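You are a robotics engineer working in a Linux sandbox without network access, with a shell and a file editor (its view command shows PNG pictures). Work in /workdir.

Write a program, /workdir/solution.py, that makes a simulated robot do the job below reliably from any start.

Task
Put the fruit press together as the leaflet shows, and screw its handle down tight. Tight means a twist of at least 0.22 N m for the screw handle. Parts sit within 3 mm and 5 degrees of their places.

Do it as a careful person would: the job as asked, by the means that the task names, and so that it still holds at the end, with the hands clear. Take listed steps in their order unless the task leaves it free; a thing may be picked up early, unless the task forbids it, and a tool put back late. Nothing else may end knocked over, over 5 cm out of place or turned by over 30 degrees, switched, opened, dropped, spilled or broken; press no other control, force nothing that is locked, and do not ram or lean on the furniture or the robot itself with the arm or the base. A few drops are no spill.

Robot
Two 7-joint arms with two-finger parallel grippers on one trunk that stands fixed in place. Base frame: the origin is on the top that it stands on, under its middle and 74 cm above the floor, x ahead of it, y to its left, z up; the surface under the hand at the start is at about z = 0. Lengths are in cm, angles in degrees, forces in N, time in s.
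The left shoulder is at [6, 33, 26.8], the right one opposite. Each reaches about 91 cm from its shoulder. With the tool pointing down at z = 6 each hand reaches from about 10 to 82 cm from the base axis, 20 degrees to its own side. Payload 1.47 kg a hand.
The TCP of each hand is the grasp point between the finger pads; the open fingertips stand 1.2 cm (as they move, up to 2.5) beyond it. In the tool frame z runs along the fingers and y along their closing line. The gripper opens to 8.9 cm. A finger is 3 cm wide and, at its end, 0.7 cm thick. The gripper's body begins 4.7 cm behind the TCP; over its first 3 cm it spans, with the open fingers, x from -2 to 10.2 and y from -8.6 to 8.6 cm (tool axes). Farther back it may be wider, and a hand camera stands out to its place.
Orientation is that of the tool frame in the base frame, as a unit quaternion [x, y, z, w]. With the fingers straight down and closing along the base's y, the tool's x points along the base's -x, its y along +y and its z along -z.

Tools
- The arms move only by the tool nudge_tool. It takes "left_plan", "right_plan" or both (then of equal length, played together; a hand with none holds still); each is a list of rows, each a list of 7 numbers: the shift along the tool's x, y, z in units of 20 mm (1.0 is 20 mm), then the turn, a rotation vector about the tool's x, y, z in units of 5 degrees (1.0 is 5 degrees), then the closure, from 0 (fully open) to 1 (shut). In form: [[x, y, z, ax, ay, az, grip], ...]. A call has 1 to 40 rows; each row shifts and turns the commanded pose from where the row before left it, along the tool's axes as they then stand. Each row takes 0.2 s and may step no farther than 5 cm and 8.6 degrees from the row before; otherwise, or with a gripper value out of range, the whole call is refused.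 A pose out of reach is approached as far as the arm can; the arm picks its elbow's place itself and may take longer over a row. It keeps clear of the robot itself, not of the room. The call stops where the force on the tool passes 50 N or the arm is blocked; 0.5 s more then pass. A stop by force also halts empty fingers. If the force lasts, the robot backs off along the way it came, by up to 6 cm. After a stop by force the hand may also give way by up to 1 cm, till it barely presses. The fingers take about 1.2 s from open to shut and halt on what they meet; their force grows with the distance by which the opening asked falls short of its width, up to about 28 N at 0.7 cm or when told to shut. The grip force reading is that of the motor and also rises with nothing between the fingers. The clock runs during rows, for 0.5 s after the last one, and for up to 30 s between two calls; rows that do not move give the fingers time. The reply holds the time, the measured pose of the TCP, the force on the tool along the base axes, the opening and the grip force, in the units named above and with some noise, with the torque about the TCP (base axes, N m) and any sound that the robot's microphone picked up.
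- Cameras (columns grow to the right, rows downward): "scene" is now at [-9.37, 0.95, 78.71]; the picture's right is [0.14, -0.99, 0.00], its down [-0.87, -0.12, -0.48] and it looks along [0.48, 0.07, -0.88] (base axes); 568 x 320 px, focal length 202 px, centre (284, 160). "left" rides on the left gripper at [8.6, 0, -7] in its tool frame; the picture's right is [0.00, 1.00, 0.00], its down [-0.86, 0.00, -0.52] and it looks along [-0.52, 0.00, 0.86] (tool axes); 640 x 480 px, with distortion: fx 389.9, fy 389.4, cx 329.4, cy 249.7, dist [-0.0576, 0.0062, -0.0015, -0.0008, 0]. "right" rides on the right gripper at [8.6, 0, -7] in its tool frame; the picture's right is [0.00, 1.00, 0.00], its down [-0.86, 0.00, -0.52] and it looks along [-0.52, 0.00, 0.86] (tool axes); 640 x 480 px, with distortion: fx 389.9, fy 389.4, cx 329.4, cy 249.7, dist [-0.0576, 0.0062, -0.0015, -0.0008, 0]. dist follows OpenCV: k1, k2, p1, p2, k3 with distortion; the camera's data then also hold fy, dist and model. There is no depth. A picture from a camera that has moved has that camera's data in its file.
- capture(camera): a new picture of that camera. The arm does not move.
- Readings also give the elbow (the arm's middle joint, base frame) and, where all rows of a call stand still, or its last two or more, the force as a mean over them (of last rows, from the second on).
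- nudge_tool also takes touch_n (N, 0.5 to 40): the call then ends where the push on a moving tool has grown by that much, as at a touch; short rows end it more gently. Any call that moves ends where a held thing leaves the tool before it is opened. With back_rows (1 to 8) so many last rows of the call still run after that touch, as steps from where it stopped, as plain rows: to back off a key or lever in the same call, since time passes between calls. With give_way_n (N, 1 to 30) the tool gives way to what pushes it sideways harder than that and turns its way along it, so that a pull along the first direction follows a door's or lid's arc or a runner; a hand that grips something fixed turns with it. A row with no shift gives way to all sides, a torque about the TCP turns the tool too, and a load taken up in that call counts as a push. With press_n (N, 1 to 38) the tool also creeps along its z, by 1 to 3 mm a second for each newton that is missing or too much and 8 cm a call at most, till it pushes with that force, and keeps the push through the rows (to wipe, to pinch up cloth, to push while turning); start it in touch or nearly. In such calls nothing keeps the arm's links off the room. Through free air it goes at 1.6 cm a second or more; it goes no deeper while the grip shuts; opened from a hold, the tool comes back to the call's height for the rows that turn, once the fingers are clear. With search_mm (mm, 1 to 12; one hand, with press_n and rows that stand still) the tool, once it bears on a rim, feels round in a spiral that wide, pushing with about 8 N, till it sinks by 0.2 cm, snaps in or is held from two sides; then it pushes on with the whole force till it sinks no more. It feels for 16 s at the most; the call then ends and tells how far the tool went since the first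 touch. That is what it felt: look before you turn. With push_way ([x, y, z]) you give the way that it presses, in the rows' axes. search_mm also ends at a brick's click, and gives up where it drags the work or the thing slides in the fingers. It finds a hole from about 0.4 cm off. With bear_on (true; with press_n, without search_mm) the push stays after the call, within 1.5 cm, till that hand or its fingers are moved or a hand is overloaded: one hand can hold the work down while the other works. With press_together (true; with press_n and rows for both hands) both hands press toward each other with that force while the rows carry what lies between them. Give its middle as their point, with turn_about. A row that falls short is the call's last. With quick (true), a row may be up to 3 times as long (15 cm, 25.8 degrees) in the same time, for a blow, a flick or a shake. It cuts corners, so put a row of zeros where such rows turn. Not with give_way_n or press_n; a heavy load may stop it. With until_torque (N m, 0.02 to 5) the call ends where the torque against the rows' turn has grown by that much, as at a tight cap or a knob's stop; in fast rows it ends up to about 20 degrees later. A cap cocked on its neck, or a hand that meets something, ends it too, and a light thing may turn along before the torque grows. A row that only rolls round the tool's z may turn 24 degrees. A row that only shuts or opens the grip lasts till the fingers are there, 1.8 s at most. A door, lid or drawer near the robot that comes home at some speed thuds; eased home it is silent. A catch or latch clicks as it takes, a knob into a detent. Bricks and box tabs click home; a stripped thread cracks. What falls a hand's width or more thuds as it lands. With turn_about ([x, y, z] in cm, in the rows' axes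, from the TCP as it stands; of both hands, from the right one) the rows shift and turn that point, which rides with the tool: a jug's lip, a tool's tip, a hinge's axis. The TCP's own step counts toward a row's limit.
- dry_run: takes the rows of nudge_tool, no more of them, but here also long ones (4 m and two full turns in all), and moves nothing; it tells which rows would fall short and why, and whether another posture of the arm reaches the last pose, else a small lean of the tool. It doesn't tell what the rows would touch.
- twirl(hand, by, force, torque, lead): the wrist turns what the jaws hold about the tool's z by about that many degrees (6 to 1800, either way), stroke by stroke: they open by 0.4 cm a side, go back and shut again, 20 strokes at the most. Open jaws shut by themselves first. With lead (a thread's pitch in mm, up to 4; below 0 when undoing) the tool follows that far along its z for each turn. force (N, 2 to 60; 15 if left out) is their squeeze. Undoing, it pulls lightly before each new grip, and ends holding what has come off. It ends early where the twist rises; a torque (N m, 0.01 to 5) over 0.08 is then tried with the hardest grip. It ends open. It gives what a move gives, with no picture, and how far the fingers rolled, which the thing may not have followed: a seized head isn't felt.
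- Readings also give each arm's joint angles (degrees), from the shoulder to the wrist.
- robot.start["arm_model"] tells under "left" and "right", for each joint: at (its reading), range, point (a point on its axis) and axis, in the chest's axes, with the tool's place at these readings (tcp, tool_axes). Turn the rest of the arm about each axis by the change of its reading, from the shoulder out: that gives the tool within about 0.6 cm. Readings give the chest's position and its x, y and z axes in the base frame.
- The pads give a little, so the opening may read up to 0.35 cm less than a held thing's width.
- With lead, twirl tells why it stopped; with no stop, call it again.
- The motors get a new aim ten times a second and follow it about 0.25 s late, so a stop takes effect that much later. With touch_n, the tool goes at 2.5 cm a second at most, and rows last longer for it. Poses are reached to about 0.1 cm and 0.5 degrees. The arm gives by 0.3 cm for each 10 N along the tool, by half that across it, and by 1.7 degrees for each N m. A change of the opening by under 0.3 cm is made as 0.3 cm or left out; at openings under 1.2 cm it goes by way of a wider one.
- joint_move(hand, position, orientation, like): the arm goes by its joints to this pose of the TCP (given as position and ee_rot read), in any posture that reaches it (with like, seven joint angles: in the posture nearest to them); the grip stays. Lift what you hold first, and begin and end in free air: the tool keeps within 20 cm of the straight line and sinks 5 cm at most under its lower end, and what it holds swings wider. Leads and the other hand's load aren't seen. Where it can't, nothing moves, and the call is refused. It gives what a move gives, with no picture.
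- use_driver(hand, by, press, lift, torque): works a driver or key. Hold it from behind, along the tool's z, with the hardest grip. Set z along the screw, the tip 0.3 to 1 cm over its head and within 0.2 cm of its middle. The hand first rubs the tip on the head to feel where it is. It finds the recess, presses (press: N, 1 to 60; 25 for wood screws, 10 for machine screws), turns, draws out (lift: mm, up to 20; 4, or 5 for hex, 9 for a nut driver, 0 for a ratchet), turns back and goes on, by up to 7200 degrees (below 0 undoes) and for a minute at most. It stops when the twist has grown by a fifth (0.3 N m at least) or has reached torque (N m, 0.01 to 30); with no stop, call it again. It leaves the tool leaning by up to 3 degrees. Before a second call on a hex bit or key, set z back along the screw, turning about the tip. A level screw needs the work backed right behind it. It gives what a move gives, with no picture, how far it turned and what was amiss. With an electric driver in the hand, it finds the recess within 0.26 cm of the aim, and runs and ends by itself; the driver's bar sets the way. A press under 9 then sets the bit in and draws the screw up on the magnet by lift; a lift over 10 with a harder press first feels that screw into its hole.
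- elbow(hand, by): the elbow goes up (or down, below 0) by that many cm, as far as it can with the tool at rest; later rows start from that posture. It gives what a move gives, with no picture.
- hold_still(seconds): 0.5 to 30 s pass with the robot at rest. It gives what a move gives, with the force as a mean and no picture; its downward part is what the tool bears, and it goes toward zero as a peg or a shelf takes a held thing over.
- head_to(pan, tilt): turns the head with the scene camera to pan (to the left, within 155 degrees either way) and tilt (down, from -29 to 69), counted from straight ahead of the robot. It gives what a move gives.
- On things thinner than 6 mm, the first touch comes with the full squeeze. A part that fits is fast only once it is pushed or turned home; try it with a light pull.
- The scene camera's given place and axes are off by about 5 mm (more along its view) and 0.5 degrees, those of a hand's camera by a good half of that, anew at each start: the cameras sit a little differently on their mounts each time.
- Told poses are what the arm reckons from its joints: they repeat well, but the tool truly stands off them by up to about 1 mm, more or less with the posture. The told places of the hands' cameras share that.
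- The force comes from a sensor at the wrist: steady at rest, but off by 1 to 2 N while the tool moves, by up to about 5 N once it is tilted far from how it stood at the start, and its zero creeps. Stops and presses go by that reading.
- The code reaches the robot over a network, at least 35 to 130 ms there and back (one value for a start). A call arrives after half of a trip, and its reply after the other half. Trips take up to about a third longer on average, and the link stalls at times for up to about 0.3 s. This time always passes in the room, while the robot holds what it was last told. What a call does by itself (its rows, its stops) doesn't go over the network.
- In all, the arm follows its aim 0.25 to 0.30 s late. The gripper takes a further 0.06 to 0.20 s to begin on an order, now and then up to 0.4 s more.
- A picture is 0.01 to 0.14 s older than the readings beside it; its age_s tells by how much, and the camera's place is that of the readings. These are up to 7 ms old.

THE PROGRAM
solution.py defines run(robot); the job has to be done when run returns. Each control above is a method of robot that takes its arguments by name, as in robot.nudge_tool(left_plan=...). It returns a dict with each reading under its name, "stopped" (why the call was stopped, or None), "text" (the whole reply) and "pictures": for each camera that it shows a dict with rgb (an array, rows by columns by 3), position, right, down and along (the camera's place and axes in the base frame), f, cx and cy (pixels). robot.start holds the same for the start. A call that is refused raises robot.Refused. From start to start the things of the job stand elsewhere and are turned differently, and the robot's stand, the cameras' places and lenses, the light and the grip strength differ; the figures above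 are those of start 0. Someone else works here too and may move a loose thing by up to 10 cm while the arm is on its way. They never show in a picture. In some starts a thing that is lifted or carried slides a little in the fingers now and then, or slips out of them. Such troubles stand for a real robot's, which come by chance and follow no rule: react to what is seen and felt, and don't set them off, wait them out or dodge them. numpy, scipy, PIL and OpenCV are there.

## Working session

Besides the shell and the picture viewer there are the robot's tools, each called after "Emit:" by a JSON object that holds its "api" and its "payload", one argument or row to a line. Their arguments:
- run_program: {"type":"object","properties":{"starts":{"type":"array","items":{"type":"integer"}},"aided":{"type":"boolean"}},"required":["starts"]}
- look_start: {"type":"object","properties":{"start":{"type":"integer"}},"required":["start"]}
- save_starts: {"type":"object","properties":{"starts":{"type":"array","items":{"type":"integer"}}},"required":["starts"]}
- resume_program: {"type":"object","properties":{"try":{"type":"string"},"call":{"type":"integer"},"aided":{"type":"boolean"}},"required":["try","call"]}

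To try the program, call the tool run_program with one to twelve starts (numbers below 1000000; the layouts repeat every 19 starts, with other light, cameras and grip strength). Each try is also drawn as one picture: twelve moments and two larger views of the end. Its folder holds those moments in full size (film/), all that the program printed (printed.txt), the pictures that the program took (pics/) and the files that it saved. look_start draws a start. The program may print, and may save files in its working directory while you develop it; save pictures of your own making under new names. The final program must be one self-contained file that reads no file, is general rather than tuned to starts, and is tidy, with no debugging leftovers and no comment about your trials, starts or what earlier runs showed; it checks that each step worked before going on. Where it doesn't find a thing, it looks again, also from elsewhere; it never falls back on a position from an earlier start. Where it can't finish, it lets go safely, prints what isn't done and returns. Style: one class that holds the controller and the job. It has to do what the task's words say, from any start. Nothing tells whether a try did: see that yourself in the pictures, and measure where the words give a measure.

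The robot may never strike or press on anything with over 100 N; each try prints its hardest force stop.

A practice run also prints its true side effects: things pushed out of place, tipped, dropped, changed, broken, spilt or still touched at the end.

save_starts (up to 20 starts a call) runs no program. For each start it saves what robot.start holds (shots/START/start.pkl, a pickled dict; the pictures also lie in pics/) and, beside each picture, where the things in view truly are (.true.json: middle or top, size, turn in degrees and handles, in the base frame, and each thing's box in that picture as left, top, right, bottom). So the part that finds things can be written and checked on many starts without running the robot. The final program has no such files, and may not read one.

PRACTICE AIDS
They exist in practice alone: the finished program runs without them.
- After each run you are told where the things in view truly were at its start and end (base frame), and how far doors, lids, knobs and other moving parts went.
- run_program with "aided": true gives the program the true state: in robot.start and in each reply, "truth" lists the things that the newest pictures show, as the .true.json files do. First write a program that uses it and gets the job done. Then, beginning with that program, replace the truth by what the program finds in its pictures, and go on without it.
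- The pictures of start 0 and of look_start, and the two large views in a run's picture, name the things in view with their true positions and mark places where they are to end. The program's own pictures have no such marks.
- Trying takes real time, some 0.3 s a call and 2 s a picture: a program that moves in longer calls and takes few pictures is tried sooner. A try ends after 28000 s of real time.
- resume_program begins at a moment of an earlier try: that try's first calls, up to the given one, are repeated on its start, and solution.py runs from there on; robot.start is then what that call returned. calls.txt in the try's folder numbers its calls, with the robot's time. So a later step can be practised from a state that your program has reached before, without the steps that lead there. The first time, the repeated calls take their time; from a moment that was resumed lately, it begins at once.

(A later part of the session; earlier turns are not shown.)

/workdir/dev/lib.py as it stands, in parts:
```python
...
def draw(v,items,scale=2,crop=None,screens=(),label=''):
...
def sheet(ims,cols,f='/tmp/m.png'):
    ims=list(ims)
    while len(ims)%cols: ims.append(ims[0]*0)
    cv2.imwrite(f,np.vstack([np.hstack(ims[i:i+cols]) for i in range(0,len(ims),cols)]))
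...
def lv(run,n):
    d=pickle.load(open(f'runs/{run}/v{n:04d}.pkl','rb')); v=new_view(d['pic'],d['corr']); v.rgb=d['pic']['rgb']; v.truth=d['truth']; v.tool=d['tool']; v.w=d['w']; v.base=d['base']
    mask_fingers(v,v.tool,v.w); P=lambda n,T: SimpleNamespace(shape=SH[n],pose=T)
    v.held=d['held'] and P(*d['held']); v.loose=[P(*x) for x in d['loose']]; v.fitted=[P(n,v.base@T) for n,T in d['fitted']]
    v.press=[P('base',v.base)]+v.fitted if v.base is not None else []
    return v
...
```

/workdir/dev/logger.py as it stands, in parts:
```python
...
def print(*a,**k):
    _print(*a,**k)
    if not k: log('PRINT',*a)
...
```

```bash
cd /workdir && sed -n 1,330p src/d_job.py
```

```text
# ---------------------------------------------------------------- the job

class FruitPressJob:
    """Controls the two arms, one at a time, and builds the press. A step that fails raises
    RuntimeError."""

    def __init__(self, robot):
        self.robot = robot
        self.reading = robot.start
        self.arms = []
        for name, side in (("left", 1), ("right", -1)):
            self.arm = SimpleNamespace(name=name, side=side, shoulder=np.array([6, 33 * side]), closure=0.0)
            self.arm.aim, self.arm.trust = self.tool(), 10
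            self.arm.mount = inverse(self.tool()) @ camera_pose(robot.start["pictures"][name])
            self.arm.correction = np.eye(4)   # where its camera truly sits
            self.arm.base = None              # the pose of the press's base, as this arm reckons it
            self.arms.append(self.arm)
        self.loose = []     # parts seen lying about: shape and pose
        self.fitted = []    # parts in the press: shape and pose on the base
        self.held = None    # the part in the fingers: shape, pose in the tool frame, where it lay

    # ------------------------------------------------------------ moving

    def sensed(self, what):
        return self.reading[f"{self.arm.name}_{what}"]

    def tool(self):
        return frame(self.sensed("position"), Rotation.from_quat(self.sensed("ee_rot")).as_rotvec(degrees=True))

    def bearing(self, place):
        x, y = place[:2] - self.arm.shoulder
        return np.degrees(np.arctan2(y, x))

    def winding(self, pose):
        """How far the wrist is wound at a pose: its range runs from about 0 to 360."""
        return self.arm.side * (heading(pose) - self.bearing(pose[:3, 3])) % 360

    def rows(self, goals, step, turn=8.0):
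        """Rows along straight lines through the goals; turns keep within the wrist's range."""
        start, side, rows = self.arm.aim, self.arm.side, []
        wrist = self.sensed("joint angles")[6] + 180
        wound = wrist + wrapped(self.winding(start) - wrist)
        for goal in goals:
            swing = wrapped(heading(goal) - heading(start))
            wound += side * (swing - wrapped(self.bearing(goal[:3, 3]) - self.bearing(start[:3, 3])))
            unwind = 360 * (int(wound < -15) - int(wound > 355))
            swing, wound = swing + side * unwind, wound + unwind
            shift = goal[:3, 3] - start[:3, 3]
            upright = frame(turn=turn_of(start))
            lean = turn_of(inverse(upright) @ yawed(-swing) @ goal)
            count = 1 + int(max(np.linalg.norm(shift) / step, (abs(swing) + np.linalg.norm(lean)) / turn))
            poses = [frame(start[:3, 3] + shift * t) @ yawed(swing * t) @ upright @ frame(turn=lean * t)
                     for t in np.linspace(0, 1, count + 1)]
            rows += [change_to(a, b) / (2, 2, 2, 5, 5, 5) for a, b in zip(poses, poses[1:])]
            start = goal
        return rows

    def plan(self, rows):
        return {f"{self.arm.name}_plan": [[*map(float, row), self.arm.closure] for row in rows]}

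    def play(self, rows, **options):
        """Runs the rows; tells whether they ran to their end."""
        for first in range(0, len(rows), 40):
            self.reading = self.robot.nudge_tool(**self.plan(rows[first:first + 40]), **options)
            if self.reading["stopped"]:
                break
        return not self.reading["stopped"]

    def take_up_aim(self):
        self.arm.aim, self.arm.trust = self.tool(), 1

    def move(self, *goals, step=4.0, **options):
        """Moves through the goals; tells whether it got to the last. The arm stops a little off
        its aim each time, so the aim is reckoned from the rows and only drawn toward the readings."""
        whole = self.play(self.rows(goals, step), **options)
        error = change_to(goals[-1], self.tool())
        arrived = whole and np.linalg.norm(error[:3]) < 0.5 and np.linalg.norm(error[3:]) < 2
        if arrived:
            self.arm.trust = min(self.arm.trust + 1, 10)
            self.arm.aim = goals[-1] @ frame(error[:3] / self.arm.trust, error[3:] / self.arm.trust)
        else:
            self.take_up_aim()
        self.check_hold()
        return arrived

    def press(self, force, **options):
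        self.play(np.zeros((3, 6)), press_n=force, **options)
        self.take_up_aim()
        self.check_hold()

    def ask_opening(self, opening):
        """Sets the opening that the next rows ask for."""
        self.arm.closure = float(np.clip(1 - opening / WIDE_OPEN, 0, 1))

    def set_jaws(self, opening):
        self.ask_opening(opening)
        self.play(np.zeros((1, 6)))

    def check_hold(self):
        if self.held and self.sensed("grip_width") < self.held.shape.width - 0.5:
            name, self.held = self.held.shape.name, None
            raise RuntimeError(f"the {name} slipped out of the fingers")

    def aloft(self, pose):
        """The pose, raised till the hand and its load would pass over the press."""
        points = gripper_points(3)
        if self.held:
            points = np.vstack([points, carried(self.held.pose, self.held.shape.edges[:, :3])])
        return raised(max(0, ALOFT - carried(pose, points)[:, 2].min())) @ pose

    def route(self, goal):
        start = self.arm.aim
        if np.hypot(*(goal - start)[:2, 3]) < 1.5 and np.linalg.norm(change_to(start, goal)[3:]) < 12:
            return [goal]
        return [self.aloft(start), self.aloft(goal), goal]

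    def reachable(self, goal, *further):
        """Whether the arm gets through these poses, with its hand clear of both shoulders."""
        points = np.vstack([carried(pose, gripper_points(4)) for pose in (goal, *further)])
        for arm in self.arms:
            if np.hypot(*(points[:, :2] - arm.shoulder).T).min() < (6 if arm is self.arm else 13.5):
                return False
        rows = self.rows(self.route(goal) + list(further), 12, 40)
        return "every row is in reach" in self.robot.dry_run(**self.plan(rows))["text"]

    def travel(self, goal):
        if not self.move(*self.route(goal)):
            raise RuntimeError(f"the {self.arm.name} arm was held up on its way")

    def park(self):
        """Takes the hand far out to its own side."""
        place = np.array([30, 62 * self.arm.side, 30])
        self.ask_opening(WIDE_OPEN)
        for wound in (60, 120, 180):
            goal = frame(place) @ yawed(self.bearing(place) + self.arm.side * wound) @ DOWN
            if self.reachable(goal):
                return self.travel(goal)
        raise RuntimeError(f"the {self.arm.name} arm can't get out of the way")

    def use(self, arm):
        if arm is not self.arm:
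            self.park()
            self.arm = arm

    def arms_for(self, place):
        """Both arms; first the one on whose side of the press this place is."""
        return self.arms[::1 if place[1] > self.arm.base[1, 3] else -1]

    # ------------------------------------------------------------ seeing

    def look(self):
        time.sleep(0.25)
        picture = self.robot.capture(camera=self.arm.name)["pictures"][self.arm.name]
        view = new_view(picture, self.arm.correction)
        view.tool = camera_pose(picture) @ inverse(self.arm.mount)
        mask_fingers(view, view.tool, self.sensed("grip_width"))
        return view

    def look_at(self, target, wound=45, lean=24, spot=(0, -3, 39)):
        """A view with the target at this spot of the camera's frame; None if out of reach."""
        if not self.held:
            self.ask_opening(WIDE_OPEN)
        for more_wound, less_lean in itertools.product((0, 45, -35, 90, 135), (0, 25)):
            yaw = self.bearing(target) + self.arm.side * (wound + more_wound)
            turned = yawed(yaw) @ pitched(lean - less_lean) @ DOWN
            goal = self.aloft(frame(target - carried(turned @ self.arm.mount, spot)) @ turned)
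            if self.reachable(goal):
                self.travel(goal)
                return self.look()
        return None

    def press_parts(self):
        return [SimpleNamespace(shape=BASE, pose=self.arm.base)] + [
            SimpleNamespace(shape=part.shape, pose=self.arm.base @ part.pose) for part in self.fitted]

    def solids(self, but=None):
        return solids_of(self.press_parts() + [part for part in self.loose if part is not but])

    def load(self, view):
        """The solids of the held part, as they stood for a view."""
        pose = self.held and view.tool @ self.held.pose
        return solids_of([SimpleNamespace(shape=self.held.shape, pose=pose)] if self.held else [])

    def red_patch(self):
        """Where the largest red thing stands in the head camera's picture, if there is one."""
        view = new_view(self.robot.capture(camera="scene")["pictures"]["scene"])
        places = grid(np.arange(10, 56), np.arange(-40, 41), [4])
        red = view.colours["red"][pixels(view, places)].reshape(46, 81) == 0
        density = cv2.blur(np.float32(red), (13, 13), borderType=cv2.BORDER_CONSTANT)
        return [places[density.argmax()]] if density.max() > 0.3 else []

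    def find_base(self):
        for target in [*self.red_patch(), *grid((30, 45), (5, -20, 30), [4])]:
            view = self.look_at(target)
            for pose in spot_all(view, BASE, target, 18, 1) if view else []:
                return pose
        raise RuntimeError("the base of the press wasn't found")

    def calibrate(self, guess):
        """Finds where the hand's camera truly sits, and the base, from several views of the base;
        tells whether they agreed."""
        stations = [(50, 20, (10, 0, 30)), (50, 20, (-10, 0, 30)), (130, -10, (0, 0, 28)),
                    (210, 20, (0, -6, 30)), (130, 25, (0, -3, 26)), (20, 0, (0, -3, 28)),
                    (170, 10, (8, 0, 30)), (90, 10, (-8, 0, 30))]
        guess = levelled(guess)
        views, poses = [], []
        for station in stations:
            view = self.look_at(carried(guess, (0, 0, 4.5)), *station)
            if view is None:
                continue
            score, pose = home_in(view, BASE, guess, grid(span(1.8, 0.2), span(1.8, 0.2), span(0.8, 0.8)),
                                  [yawed(angle) for angle in (-3, 0, 3)], [1, 1, 1, 1, 1, 5])
            if score > SEEN:
                views.append(view)
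                poses.append(pose)
            for chosen in itertools.combinations(range(len(views)), 4):
                base, correction, misfit = fit_camera([views[i] for i in chosen],
                                                      [poses[i] for i in chosen])
                if misfit < 0.6:
                    self.arm.base, self.arm.correction = base, correction
                    return True
        return False

    def follow_base(self):
        """Finds the press again, in case it has been moved."""
        turn = yawed(heading(self.arm.base))
        press = placed(BASE, turn)
        press.solids += [solid @ inverse(turn) for solid in solids_of(self.fitted)]
        for wound in (45, 135, 90):
            view = self.look_at(self.arm.base[:3, 3], wound, spot=(0, -9, 39))
            for pose in spot_all(view, press, self.arm.base[:3, 3], 12, 1, self.load(view)) if view else []:
                pose = levelled(pose) @ turn
                if apart(pose, self.arm.base) > 0.3 or abs(wrapped(heading(pose) - heading(turn))) > 1.5:
                    change = pose @ inverse(self.arm.base)
                    for arm in self.arms:
                        arm.base = change @ arm.base
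                return
        raise RuntimeError("the press wasn't found again")

    def known(self, shape):
        return [part for part in self.loose if part.shape is shape]

    def forget(self, part):
        self.loose = [other for other in self.loose if other is not part]

    def note_parts(self, view, shape, around):
        """Adds the parts of this shape that the view shows to those that are known."""
        for pose in spot_all(view, shape, around, 24, COUNTS[shape.name], solids_of(self.press_parts())):
            in_press = np.hypot(*(pose - self.arm.base)[:2, 3]) < 8
            if not in_press and all(apart(pose, part.pose) > 3 for part in self.known(shape)):
                self.loose.append(SimpleNamespace(shape=shape, pose=pose))

    def search(self, shapes, near=(), views=1):
        """Looks over this arm's side of the table till a part of each shape is known, in so many
        views at least."""
        offsets = np.array([(-5, 27), (8, 27), (0, 42), (-12, 15), (12, 10), (-10, 45), (14, 42), (0, 0)])
        for target in [*near, *(self.arm.base[:3, 3] + (x, y * self.arm.side, 3) for x, y in offsets)]:
            view = self.look_at(target)
            if view is None:
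                continue
            views -= 1
            for shape in shapes:
                if shape is STAVE or len(self.known(shape)) < COUNTS[shape.name]:
                    self.note_parts(view, shape, target)
            if views <= 0 and all(self.known(shape) for shape in shapes):
                return

    def find(self, shape, near):
        """A loose part of this shape; if none is known, it is sought near a place, then all over."""
        for arm in self.arms_for(near):
            if not self.known(shape):
                self.use(arm)
                self.search([shape], [near])
        if not self.known(shape):
            raise RuntimeError(f"the {shape.name} wasn't found")
        return self.known(shape)[0]

    # ------------------------------------------------------------ taking a part

    def plan_grasp(self, part, failed):
        """The best grasp in reach, if any: clear of other things, upright, unlike those that failed."""
        points = gripper_points(part.shape.width + 2)
        ground = carried(part.pose, part.shape.edges[:, :3])[:, 2].min()
        solids = self.solids(part)
        options = []
        for grasp, lean in grasps(part.shape):
            pose = part.pose @ grasp
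            wound = self.winding(pose)
            room = min(clearance(carried(pose, points), solids), 1.5)
            dip = max(0, ground + 0.2 - carried(pose, points)[:, 2].min())
            cost = abs(wound - 70) / 60 + abs(lean) / 2 - 2 * room + 40 * (room < 0.3) + 30 * dip
            cost += sum(np.linalg.norm(change_to(pose, other)[3:]) < 40 for other in failed) * 4
            if wound < 335:
                options.append((cost, grasp, pose))
        for _, grasp, pose in sorted(options, key=lambda option: option[0]):
            if self.reachable(raised(part.shape.depth + HOVER) @ pose, pose):
                return grasp
        return None

    def approach(self, shape, failed):
        """Brings an open hand over a part that a fresh picture shows there; gives part and grasp."""
        near = self.tool()[:3, 3] * (1, 1, 0)
        for _ in range(12):
            part = self.find(shape, near)
            near = part.pose[:3, 3]
            for arm in self.arms_for(near):
                self.use(arm)
                grasp = self.plan_grasp(part, failed)
                if grasp is not None:
                    break
            else:
                self.forget(part)
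                raise RuntimeError(f"the {shape.name} is out of reach")
            self.ask_opening(shape.width + 2)
            self.travel(raised(shape.depth + HOVER) @ part.pose @ grasp)
            score, pose = refine(self.look(), shape, frame(near) @ yawed(heading(part.pose)), self.solids(part))
            change, part.pose = inverse(part.pose) @ pose, pose
            if score < SEEN:
                self.forget(part)
            elif np.linalg.norm(change[:3, 3]) < 1.2 and tilt(change) < 6:
                return part, grasp
        raise RuntimeError(f"the {shape.name} doesn't show clearly")

    def pick(self, shape, failed):
        part, grasp = self.approach(shape, failed)
        pose = part.pose @ grasp
        self.move(pose @ raised(-shape.depth - 0.8))
        self.move(pose, step=0.4, touch_n=8)
        if apart(self.tool(), pose) < 0.3:
```

```bash
cd /workdir && sed -n 330,800p src/d_job.py
```

```text
        if apart(self.tool(), pose) < 0.3:
            self.set_jaws(0)
        if abs(self.sensed("grip_width") - shape.width) > 0.4:
            failed.append(pose)
            raise RuntimeError(f"the fingers missed the {shape.name}")
        self.forget(part)
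        self.held = SimpleNamespace(shape=shape, pose=inverse(grasp), origin=part.pose)
        self.move(raised(2.5) @ pose, step=1.0)

    # ------------------------------------------------------------ fitting a part

    def see_load(self):
        """Measures how the part sits in the fingers, where it may slide and swing between the
        pads. Gives the base's pose, if the same picture shows it."""
        view = self.look()
        pads, hold = view.tool @ raised(1.5), raised(-1.5) @ self.held.pose
        sag = 12 if self.held.shape is HOOP else 0
        score, pose = home_in(
            view, placed(self.held.shape, hold), pads, grid(span(0.8, 0.2), [0], np.arange(-0.4, 1.3, 0.2)),
            [frame(turn=turn) for turn in grid(span(sag, 4), span(24, 3), [0])],
            [0.2, 0.08, 0.2, 0.5 + sag / 3, 3, 0.7], solids_of(self.press_parts()), doubt=0.02)
        if score > SEEN - 0.1:
            self.held.pose = inverse(view.tool) @ pose @ hold
        screens = solids_of(self.press_parts()[1:]) + self.load(view)
        base = fit_edges(view, BASE, self.arm.base, [0.1, 0.1, 0.02, 0.03, 0.03, 0.3], self.arm.base, screens)
        return base if likeness(view, BASE, base, screens=screens)[0] > SEEN else None

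    def plan_seat(self, seats, entry):
        """The seat in reach that suits the wrist best, turned as the part will lie, and how far
        above it the hand must stop; entry is the height above it at which the part goes in."""
        shape = self.held.shape
        points = gripper_points(shape.width + 0.8)
        solids = solids_of(self.press_parts())
        options = []
        for seat, angle in itertools.product(seats, range(0, 360, shape.period or 15)):
            pose = self.arm.base @ seat @ yawed(angle) @ inverse(self.held.pose)
            gap = entry
            while gap > 0 and clearance(carried(raised(max(gap - 0.2, 0)) @ pose, points), solids) > 0.25:
                gap = max(gap - 0.2, 0)
            wound = self.winding(pose)
            if wound < 335:
                options.append((abs(wound - 90) / 60 + 3 * gap, seat @ yawed(angle), pose, gap))
        for _, seat, pose, gap in sorted(options, key=lambda option: option[0]):
            if self.reachable(raised(entry + 1.2) @ pose, raised(gap) @ pose):
                return seat, gap
        raise RuntimeError(f"the place of the {shape.name} is out of reach")

    def line_up(self, seat, height):
        """Brings the held part to this height over its seat, by sight; gives the tool's pose
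        at which it would be seated."""
        sought = False
        for _ in range(4):
            before = self.held.pose
            self.travel(raised(height) @ self.arm.base @ seat @ inverse(before))
            base = self.see_load()
            if base is None and not sought:
                self.follow_base()
                sought = True
            elif tilt(inverse(before) @ self.held.pose) < 4:
                break
        return (self.arm.base if base is None else base) @ seat @ inverse(self.held.pose)

    def insert(self, seat, entry, gap):
        """Lowers the held part toward its seat, till it is at most gap above it."""
        def left():
            return (self.tool() @ self.held.pose)[2, 3] - seat[2, 3] - gap

        for _ in range(4):
            home = self.line_up(seat, entry + 1.2)
            self.move(raised(entry + 0.5) @ home, step=1.0)
            self.move(raised(gap or -0.2) @ home, step=0.3, touch_n=5)
            for feel in ({}, {}, {"search_mm": 3}):
                if left() > (3 if gap else 0.25):
                    self.press(9, **feel)
                if 0.25 < left() < entry - gap - 0.8:
                    self.move(raised(-left()) @ self.arm.aim, step=0.3, touch_n=8)
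            if left() < 0.25:
                return
            self.move(raised(entry + 1.2 - gap - left()) @ self.arm.aim, step=1.0)
        raise RuntimeError(f"the {self.held.shape.name} won't go into its place")

    def let_go(self):
        """Opens the fingers a little and draws them straight up."""
        width = self.held.shape.width if self.held else self.sensed("grip_width")
        self.held = None
        self.set_jaws(width + 0.8)
        self.move(raised(4) @ self.arm.aim, step=1.5)

    def put_back(self):
        """Sets what the hand holds down where it lay, and lets go."""
        try:
            if self.held:
                goal = self.held.origin @ inverse(self.held.pose)
                self.travel(raised(3) @ goal)
                self.move(raised(-0.3) @ goal, step=0.4, touch_n=4)
        except RuntimeError as error:
            print(f"While putting it back, {error}.")
        self.let_go()

    def is_seated(self, shape, seat):
        """Whether the part shows in its place, from here or from elsewhere. If it shows only
        above its place or askew, it counts as loose again."""
        place = self.arm.base @ seat
        screens = solids_of(self.press_parts())
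        sightings = []
        for wound in (None, 45, 135):
            view = self.look_at(place[:3, 3], wound, 0, (0, -3, 22)) if wound else self.look()
            if view is None:
                continue
            score, pose = home_in(view, shape, place, grid(span(0.2, 0.2), span(0.2, 0.2), np.arange(0, 2.3, 0.2)),
                                  [np.eye(4)], [0.3, 0.3, 0.5, 3, 3, 3], screens, doubt=0.01)
            if score > SEEN - 0.1:
                if abs((pose - place)[2, 3]) < (0.5 if shape is STAVE else 0.25) and tilt(pose) < 4.5:
                    return True
                sightings.append(SimpleNamespace(shape=shape, pose=pose))
        self.loose = sightings[-1:] + self.loose
        return False

    def fit(self, shape, seats, mouth):
        """Takes a part and puts it on one of the seats, through a mouth at the given height."""
        entry = mouth - seats[0][2, 3]
        failed = []
        for _ in range(6):
            seat = None
            try:
                self.pick(shape, failed)
                seat, gap = self.plan_seat(seats, entry)
                self.insert(seat, entry, gap)
                self.let_go()
            except RuntimeError as error:
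                print(f"Trying again, since {error}.")
                self.put_back()
            if seat is not None and self.is_seated(shape, seat):
                return self.fitted.append(SimpleNamespace(shape=shape, pose=seat))
        raise RuntimeError(f"the {shape.name} couldn't be fitted")

    # ------------------------------------------------------------ the handle

    def roll(self, angle, **options):
        """Turns the tool about its own axis, clockwise from above; tells whether it ran free."""
        count = int(np.ceil(angle / 7))
        whole = self.play([[0, 0, 0, 0, 0, angle / count / 5]] * count, **options)
        self.take_up_aim()
        return whole

    def see_handle(self):
        """Brings the hand over the handle, with the wrist turned back, and measures the handle's
        height and turn; gives the grasp on its hub."""
        handle = self.fitted[-1]
        grasp = next(grasps(HANDLE))[0]
        for height in (4, 7):
            guess = min((self.arm.base @ handle.pose @ yawed(flip) for flip in (0, 180)),
                        key=lambda pose: abs(self.stroke(pose @ grasp) - 150))
            self.ask_opening(HANDLE.width + 1.6)
            self.travel(raised(height) @ guess @ grasp)
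            score, pose = home_in(self.look(), HANDLE, guess, grid([0], [0], span(0.6, 0.2)),
                                  [yawed(angle) for angle in span(28, 4)], [0.05, 0.05, 0.5, 0.5, 0.5, 10],
                                  solids_of(self.press_parts()[:-1]))
            if score > SEEN - 0.1:
                seen = inverse(self.arm.base) @ pose
                handle.pose = raised(seen[2, 3]) @ yawed(heading(seen))
                return self.arm.base @ handle.pose @ grasp
            self.follow_base()
        raise RuntimeError("the handle doesn't show on the spindle")

    def stroke(self, pose):
        """How far the wrist may turn clockwise from a pose, with the camera away from the shoulder."""
        return 90 + self.arm.side * (self.winding(pose) - 180)

    def screw_down(self):
        """Turns the handle by half turns till it bears, then by small steps till it is tight."""
        self.use(min(self.arms, key=lambda arm: np.linalg.norm(arm.base[:2, 3] - arm.shoulder)))
        handle = self.fitted[-1]
        for _ in range(30):
            grasp = self.see_handle()
            self.move(grasp, step=1.0)
            idle = self.sensed("moment")[2]
            self.set_jaws(0)
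            free = self.roll(self.stroke(grasp), press_n=3, until_torque=0.2)
            twist = 0
            for _ in range(0 if free else 15):
                self.roll(2)
                twist = self.sensed("moment")[2] - idle
                if twist > TIGHT:
                    break
            handle.pose = handle.pose @ yawed(heading(self.tool()) - heading(grasp))
            self.let_go()
            if twist > TIGHT:
                self.see_handle()
                if handle.pose[2, 3] > 15.1:
                    raise RuntimeError("the handle is stuck above the washer")
                return
        raise RuntimeError("the handle doesn't get tight")

    # ------------------------------------------------------------ the whole job

    def prepare(self):
        """Finds the base, and with each hand the parts on its side."""
        left, right = self.arms
        self.use(left)
        for arm, shapes in ((right, [HOOP, SPACER, WASHER, HANDLE]), (left, [DISC, PLATE, STAVE])):
            self.use(arm)
            if not any(self.calibrate(self.find_base()) for _ in range(3)):
                raise RuntimeError(f"the {arm.name} camera's views of the base don't agree")
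            self.search(shapes, views=2)
        right.base = right.base @ yawed(45 * round((heading(left.base) - heading(right.base)) / 45))
        if apart(left.base, right.base) > 0.5:
            right.base = left.base

    def build(self):
        self.prepare()
        self.fit(DISC, [raised(FLOOR)], SPINDLE_TOP)
        for _ in POCKETS:
            self.fit(STAVE, [pocket for pocket in POCKETS
                             if all(apart(pocket, part.pose) > 1 for part in self.fitted)], 4.8)
        self.fit(HOOP, [raised(11.3)], 12.8)
        self.fit(PLATE, [raised(5.0)], SPINDLE_TOP)
        self.fit(SPACER, [raised(9.0)], SPINDLE_TOP)
        self.fit(SPACER, [raised(11.6)], SPINDLE_TOP)
        self.fit(WASHER, [raised(14.2)], SPINDLE_TOP)
        self.fit(HANDLE, [raised(15.8) @ yawed(angle) for angle in (0, 45, 90, 135)], SPINDLE_TOP)
        self.screw_down()
        self.park()

    def run(self):
        try:
            self.build()
            print("The press is put together and its handle is tight.")
        except RuntimeError as error:
            print(f"Not done: {error}.")


def run(robot):
    FruitPressJob(robot).run()
```

```bash
cd /workdir && cat dev/logger.py && cat dev/lib.py && cat dev/lg.sh && ls runs | tail -30 && nproc && df -h . | tail -1
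```

```text
# ======== DEV LOGGING (not in the final program)
import pickle, traceback, functools
np.set_printoptions(precision=2, suppress=True, linewidth=250)
_LOG=open('log.txt','w'); _J=[None]; _N=[0]
def log(*a): print(f'[{_N[0]} {_J[0].reading.get("time",0):.0f}]',*a,file=_LOG,flush=True)
def desc(T): return f'{T[:3,3]} h{heading(T):.1f} t{tilt(T):.1f}'
class _Robot:
    def __init__(s,r): s.r=r; s.start=r.start; s.truth=None; s.dry=0
    def __getattr__(s,n):
        f=getattr(s.r,n)
        def g(**k):
            o=f(**k); _N[0]+=1
            if o.get('truth'): s.truth=o['truth']
            if n=='capture': s.pic=o['pictures'][k['camera']]
            elif n=='dry_run':
                s.dry+=1
            else:
                h='left' if 'left_plan' in k or k.get('hand')=='left' else 'right'
                ex=[l[:170] for l in o['text'].split('\n') if l and not l.startswith(('time','left_','right_','chest','head','left joints','right joints'))]
                log('   ',h[0],len(k.get(h+'_plan',[])),{a:b for a,b in k.items() if 'plan' not in a} or '',o[h+'_position'],'F',o[h+'_ft_force'],'Mz',o[h+'_moment'][2],'w',o[h+'_grip_width'],'J',[round(j) for j in o[h+'_joint angles']],*ex[:1])
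            return o
        return g
def _wrap(name,fn):
    f=getattr(FruitPressJob,name)
    def g(self,*a,**k):
        o=f(self,*a,**k); fn(self,o,*a,**k); return o
    setattr(FruitPressJob,name,g)
def _look(j,v):
    pickle.dump({'pic':j.robot.pic,'truth':j.robot.truth,'tool':v.tool,'w':j.sensed('grip_width'),'corr':j.arm.correction,'base':j.arm.base,
       'held':j.held and (j.held.shape.name,j.held.pose),'loose':[(p.shape.name,p.pose) for p in j.loose],'fitted':[(p.shape.name,p.pose) for p in j.fitted]},open(f'v{_N[0]:04d}.pkl','wb'))
_wrap('look',_look)
_wrap('calibrate',lambda j,o,g: log('CAL',j.arm.name,desc(j.arm.base),j.arm.correction[:3,3],turn_of(j.arm.correction)))
_wrap('search',lambda j,o,*a,**k: log('SEARCH',*[f'{p.shape.name[:5]} {desc(p.pose)};' for p in j.loose]))
_wrap('plan_grasp',lambda j,o,p,f: log('GRASP',j.arm.name,p.shape.name,desc(p.pose),*(['none'] if o is None else ['wound',round(j.winding(p.pose@o)),'lean',round(180-tilt(o))]),'dry',j.robot.dry))
_wrap('plan_seat',lambda j,o,*a: log('SEAT',j.held.shape.name,desc(o[0]),'gap',round(o[1],2)))
_wrap('is_seated',lambda j,o,s,seat: log('SEATED',s.name,o))
_wrap('see_load',lambda j,o: log('LOAD',j.held.shape.name,'base moved',None if o is None else change_to(j.arm.base,o)))
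_wrap('follow_base',lambda j,o: log('FOLLOW',desc(j.arm.base)))
_home_in=home_in
def home_in(view,shape,guess,*a,**k):
    s,T=_home_in(view,shape,guess,*a,**k); who=traceback.extract_stack()[-2].name
    if who!='refine': d=inverse(guess)@T; log('  fit',who,shape.name,f'{s:.2f}',d[:3,3],turn_of(d))
    return s,T
_refine=refine
def refine(view,shape,guess,*a,**k):
    s,T=_refine(view,shape,guess,*a,**k); who=traceback.extract_stack()[-2].name
    if who!='spot_all': d=inverse(guess)@T; log('  fit',who,shape.name,f'{s:.2f}',d[:3,3],turn_of(d))
    return s,T
_print=print
def print(*a,**k):
    _print(*a,**k)
    if not k: log('PRINT',*a)
def run(robot):
    _J[0]=j=FruitPressJob(_Robot(robot))
    try: j.run()
    except Exception: log('CRASH',traceback.format_exc()); _print(traceback.format_exc()[-600:])
    t=j.robot.truth
    if t:
        j.robot.capture(camera='scene'); t=j.robot.truth
        log('END',*[f"{x['name'].split()[-1][:5]} {x['centre'][2]} t{x['tilt']};" for x in t if any(k in x['name'] for k in ('stave','hoop','disc','plate','spacer','washer','handle'))])
import pickle,glob,os,sys
for f in ('a_head','b_geom','c_vis'): exec(open(f'/workdir/src/{f}.py').read())
np.set_printoptions(precision=3, suppress=True, linewidth=200)
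def tool_of(d):
    p,R=d['pose']; T=frame(p); T[:3,:3]=R; return T
def load(f,corr=np.eye(4),w=None):
    d=pickle.load(open(f+'.pkl','rb')); v=new_view(d['pic'],corr); v.rgb=d['pic']['rgb']; v.truth=d.get('truth')
    v.tool=tool_of(d); v.w=d.get('w',8.88) if w is None else w
    mask_fingers(v,v.tool,v.w); return v
def draw(v,items,scale=2,crop=None,screens=(),label=''):
    im=v.rgb[...,::-1].copy(); b=cv2.morphologyEx(v.free,cv2.MORPH_GRADIENT,np.ones((2,2)))>0; im[b]=(255,0,255)
    im=cv2.resize(im,None,fx=scale,fy=scale,interpolation=cv2.INTER_CUBIC); uv=np.zeros((1,2))
    for sh,T in items:
        uv=(project(v,carried(T,outline(v,sh,T,screens)[:,:3]))+.5)*scale-.5
        for u in uv:
            if np.all(np.abs(u)<1e4): cv2.circle(im,(int(u[0]*16),int(u[1]*16)),18,(0,255,0),-1,cv2.LINE_AA,4)
    if crop:
        c=np.clip(((uv.min(0)+uv.max(0))/2).astype(int),crop,np.array(im.shape[1::-1])-crop); im=im[c[1]-crop:c[1]+crop,c[0]-crop:c[0]+crop].copy()
    cv2.putText(im,label,(4,14),0,0.5,(0,255,255),1)
    return im
def sheet(ims,cols,f='/tmp/m.png'):
    ims=list(ims)
    while len(ims)%cols: ims.append(ims[0]*0)
    cv2.imwrite(f,np.vstack([np.hstack(ims[i:i+cols]) for i in range(0,len(ims),cols)]))
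RUNS=['runs/009_start5']+[f'runs/010_start{i}' for i in (0,7,9,11,18)]
def truth(run,name): return [t for t in pickle.load(open(run+'/start.pkl','rb'))['truth'] if name in t['name']]
def desc(T): return f'{T[:3,3]} h{heading(T):.2f} t{tilt(T):.1f}'
SH={s.name:s for s in (BASE,STAVE,HOOP,HANDLE,DISC,PLATE,SPACER,WASHER)}
def lv(run,n):
    d=pickle.load(open(f'runs/{run}/v{n:04d}.pkl','rb')); v=new_view(d['pic'],d['corr']); v.rgb=d['pic']['rgb']; v.truth=d['truth']; v.tool=d['tool']; v.w=d['w']; v.base=d['base']
    mask_fingers(v,v.tool,v.w); P=lambda n,T: SimpleNamespace(shape=SH[n],pose=T)
    v.held=d['held'] and P(*d['held']); v.loose=[P(*x) for x in d['loose']]; v.fitted=[P(n,v.base@T) for n,T in d['fitted']]
    v.press=[P('base',v.base)]+v.fitted if v.base is not None else []
    return v
def looks(run): return sorted(int(f[-8:-4]) for f in glob.glob(f'runs/{run}/v*.pkl'))
#!/bin/bash
# summary of a log: dev/lg.sh run [from] [to]
grep -v -E "\]     [lrd] |\]    dry|SEARCH|calibrate" runs/$1/log.txt | awk -v a=${2:-0} -v b=${3:-99999} '{n=substr($1,2)+0} n>=a&&n<=b' | grep -v -E "LOAD|SEATED.*True" | sed -E 's/ +/ /g; s/\[ /[/g' | cut -c1-150
008_start0
008_start11
008_start18
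008_start5
008_start7
008_start9
009_start5
010_start0
010_start11
010_start18
010_start7
010_start9
011_start0
012_start20
012_start24
012_start26
012_start28
012_start30
012_start34
012_start35
012_start37
013_start24
014_start20
014_start21
014_start22
014_start23
014_start24
014_start34
014_start35
014_start37
2
/dev/vda        252G  3.4G   78G   5% /
```

```bash
cd /workdir && for r in 014_start24 014_start20 014_start23 014_start34 014_start37; do echo "== $r"; grep -E "is_seated|see_handle|PRINT|FOLLOW|END" runs/$r/log.txt | tail -9 | cut -c1-160; done
cat > dev/t_p1.py <<'E'
exec(open('dev/lib.py').read())
ims=[]
for run,n in (('014_start24',257),('014_start24',260),('014_start20',339),('014_start34',545),('014_start23',438),('014_start34',320)):
    try: v=lv(run,n)
    except Exception as e: print(run,n,e); continue
    ims.append(draw(v,[],1,label=f'{run} {n}'))
sheet(ims,3)
E
python3 dev/t_p1.py
```

```text
== 014_start24
[260 342]   fit is_seated pressing plate 0.39 [-0.01  0.07 -0.05] [ 0.14 -0.27 -0.  ]
[263 346]   fit is_seated pressing plate 0.44 [ 0.02  0.03 -0.07] [0.02 0.04 0.  ]
[323 427] PRINT Trying again, since the pressing plate wasn't found.
[383 506] PRINT Trying again, since the pressing plate wasn't found.
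[443 584] PRINT Trying again, since the pressing plate wasn't found.
[503 664] PRINT Trying again, since the pressing plate wasn't found.
[563 742] PRINT Trying again, since the pressing plate wasn't found.
[565 745] PRINT Not done: the pressing plate couldn't be fitted.
[566 745] END stave 7.6 t0; stave 7.6 t0; stave 7.6 t0; stave 7.6 t0; stave 7.6 t0; stave 7.6 t0; stave 7.6 t1; stave 7.6 t1; hoop 12.1 t0; plate 7.0 t0; block 
== 014_start20
[265 392]   fit is_seated pressing plate 0.76 [-0.04 -0.04  0.  ] [-0.26 -0.05  0.  ]
[282 423]   fit is_seated spacer block 0.85 [-0.03  0.09  0.09] [-0.1  -0.07  0.  ]
[297 448]   fit is_seated spacer block 0.85 [-0.06  0.09  0.18] [ 0.59  1.17 -0.01]
[312 470]   fit is_seated washer 0.89 [-0.01  0.07 -0.04] [ 0.04  0.18 -0.  ]
[328 492]   fit is_seated handle 0.73 [ 0.03 -0.04  0.1 ] [-0.29 -0.34  0.17]
[332 502]   fit see_handle handle 0.84 [0.03 0.1  0.08] [-0.36  0.15 -0.26]
[339 519]   fit see_handle handle 0.43 [0.12 0.11 0.  ] [-0.43  0.64  0.18]
[348 536] PRINT Not done: the press wasn't found again.
[349 536] END stave 7.6 t0; stave 7.6 t0; stave 7.6 t0; stave 7.6 t0; stave 7.6 t0; stave 7.6 t1; stave 7.6 t0; stave 7.6 t0; hoop 12.1 t0; plate 7.0 t0; block 
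== 014_start23
[342 452]   fit is_seated spacer block 0.25 [ 0.09 -0.06 -0.03] [-1.2  -0.62 -0.  ]
[345 456]   fit is_seated spacer block 0.21 [ 0.07 -0.07 -0.15] [ 1.64 -0.05  0.  ]
[397 540]   fit is_seated spacer block 0.89 [ 0.04 -0.01  0.08] [ 0.64  0.67 -0.  ]
[412 560]   fit is_seated washer 0.92 [-0.03 -0.02 -0.04] [0.2  0.26 0.  ]
[427 579]   fit is_seated handle 0.72 [-0.02 -0.02  0.07] [ 0.14 -0.3   0.59]
[431 590]   fit see_handle handle 0.81 [-0.02 -0.03  0.09] [ 0.1  -0.01  0.17]
[438 606]   fit see_handle handle 0.48 [ 0.    0.02 -0.03] [-0.17 -0.06 -0.02]
[447 622] PRINT Not done: the press wasn't found again.
[448 622] END stave 7.6 t0; stave 7.6 t0; stave 7.6 t0; stave 7.6 t0; stave 7.6 t0; stave 7.6 t0; stave 7.6 t0; stave 7.6 t0; hoop 12.1 t0; plate 7.0 t0; block 
== 014_start34
[461 729]   fit is_seated washer 0.00 [ 0. -0.  0.] [0. 0. 0.]
[464 733]   fit is_seated washer 0.32 [-0.27  0.33  0.29] [ 0.11 -1.7  -0.01]
[467 737]   fit is_seated washer 0.22 [ 0.03 -0.09  0.33] [-0.31  0.46  0.  ]
[519 822]   fit is_seated washer 0.92 [ 0.15 -0.02  0.04] [ 0.4 -0.1  0. ]
[534 840]   fit is_seated handle 0.83 [-0.03 -0.08  0.15] [-0.2   0.1   0.29]
[538 852]   fit see_handle handle 0.80 [0.04 0.03 0.07] [-0.21  0.11  0.17]
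[545 867]   fit see_handle handle 0.43 [ 0.03  0.01 -0.07] [-0.15  0.06 -0.19]
[554 885] PRINT Not done: the press wasn't found again.
[555 885] END stave 7.6 t0; stave 7.6 t0; stave 7.6 t0; stave 7.6 t0; stave 7.6 t0; stave 7.6 t0; stave 7.6 t0; stave 7.6 t0; hoop 12.1 t0; plate 7.0 t0; block 
== 014_start37
[364 483] PRINT While putting it back, the left arm was held up on its way.
[367 486]   fit is_seated pressing plate 0.00 [0. 0. 0.] [ 0.  0. -0.]
[370 493]   fit is_seated pressing plate 0.20 [ 0.13 -0.12  0.04] [0.45 1.09 0.  ]
[373 497]   fit is_seated pressing plate 0.11 [ 0.05 -0.1  -0.16] [-0.34 -1.78 -0.  ]
[431 582] PRINT Trying again, since the pressing plate wasn't found.
[491 675] PRINT Trying again, since the pressing plate wasn't found.
[551 767] PRINT Trying again, since the pressing plate wasn't found.
[553 770] PRINT Not done: the pressing plate couldn't be fitted.
[554 770] END stave 7.6 t0; stave 7.6 t0; stave 7.6 t0; stave 7.6 t0; stave 7.6 t0; stave 7.6 t0; stave 7.6 t0; stave 7.6 t0; hoop 12.1 t0; disc 3.8 t0; plate 5
```

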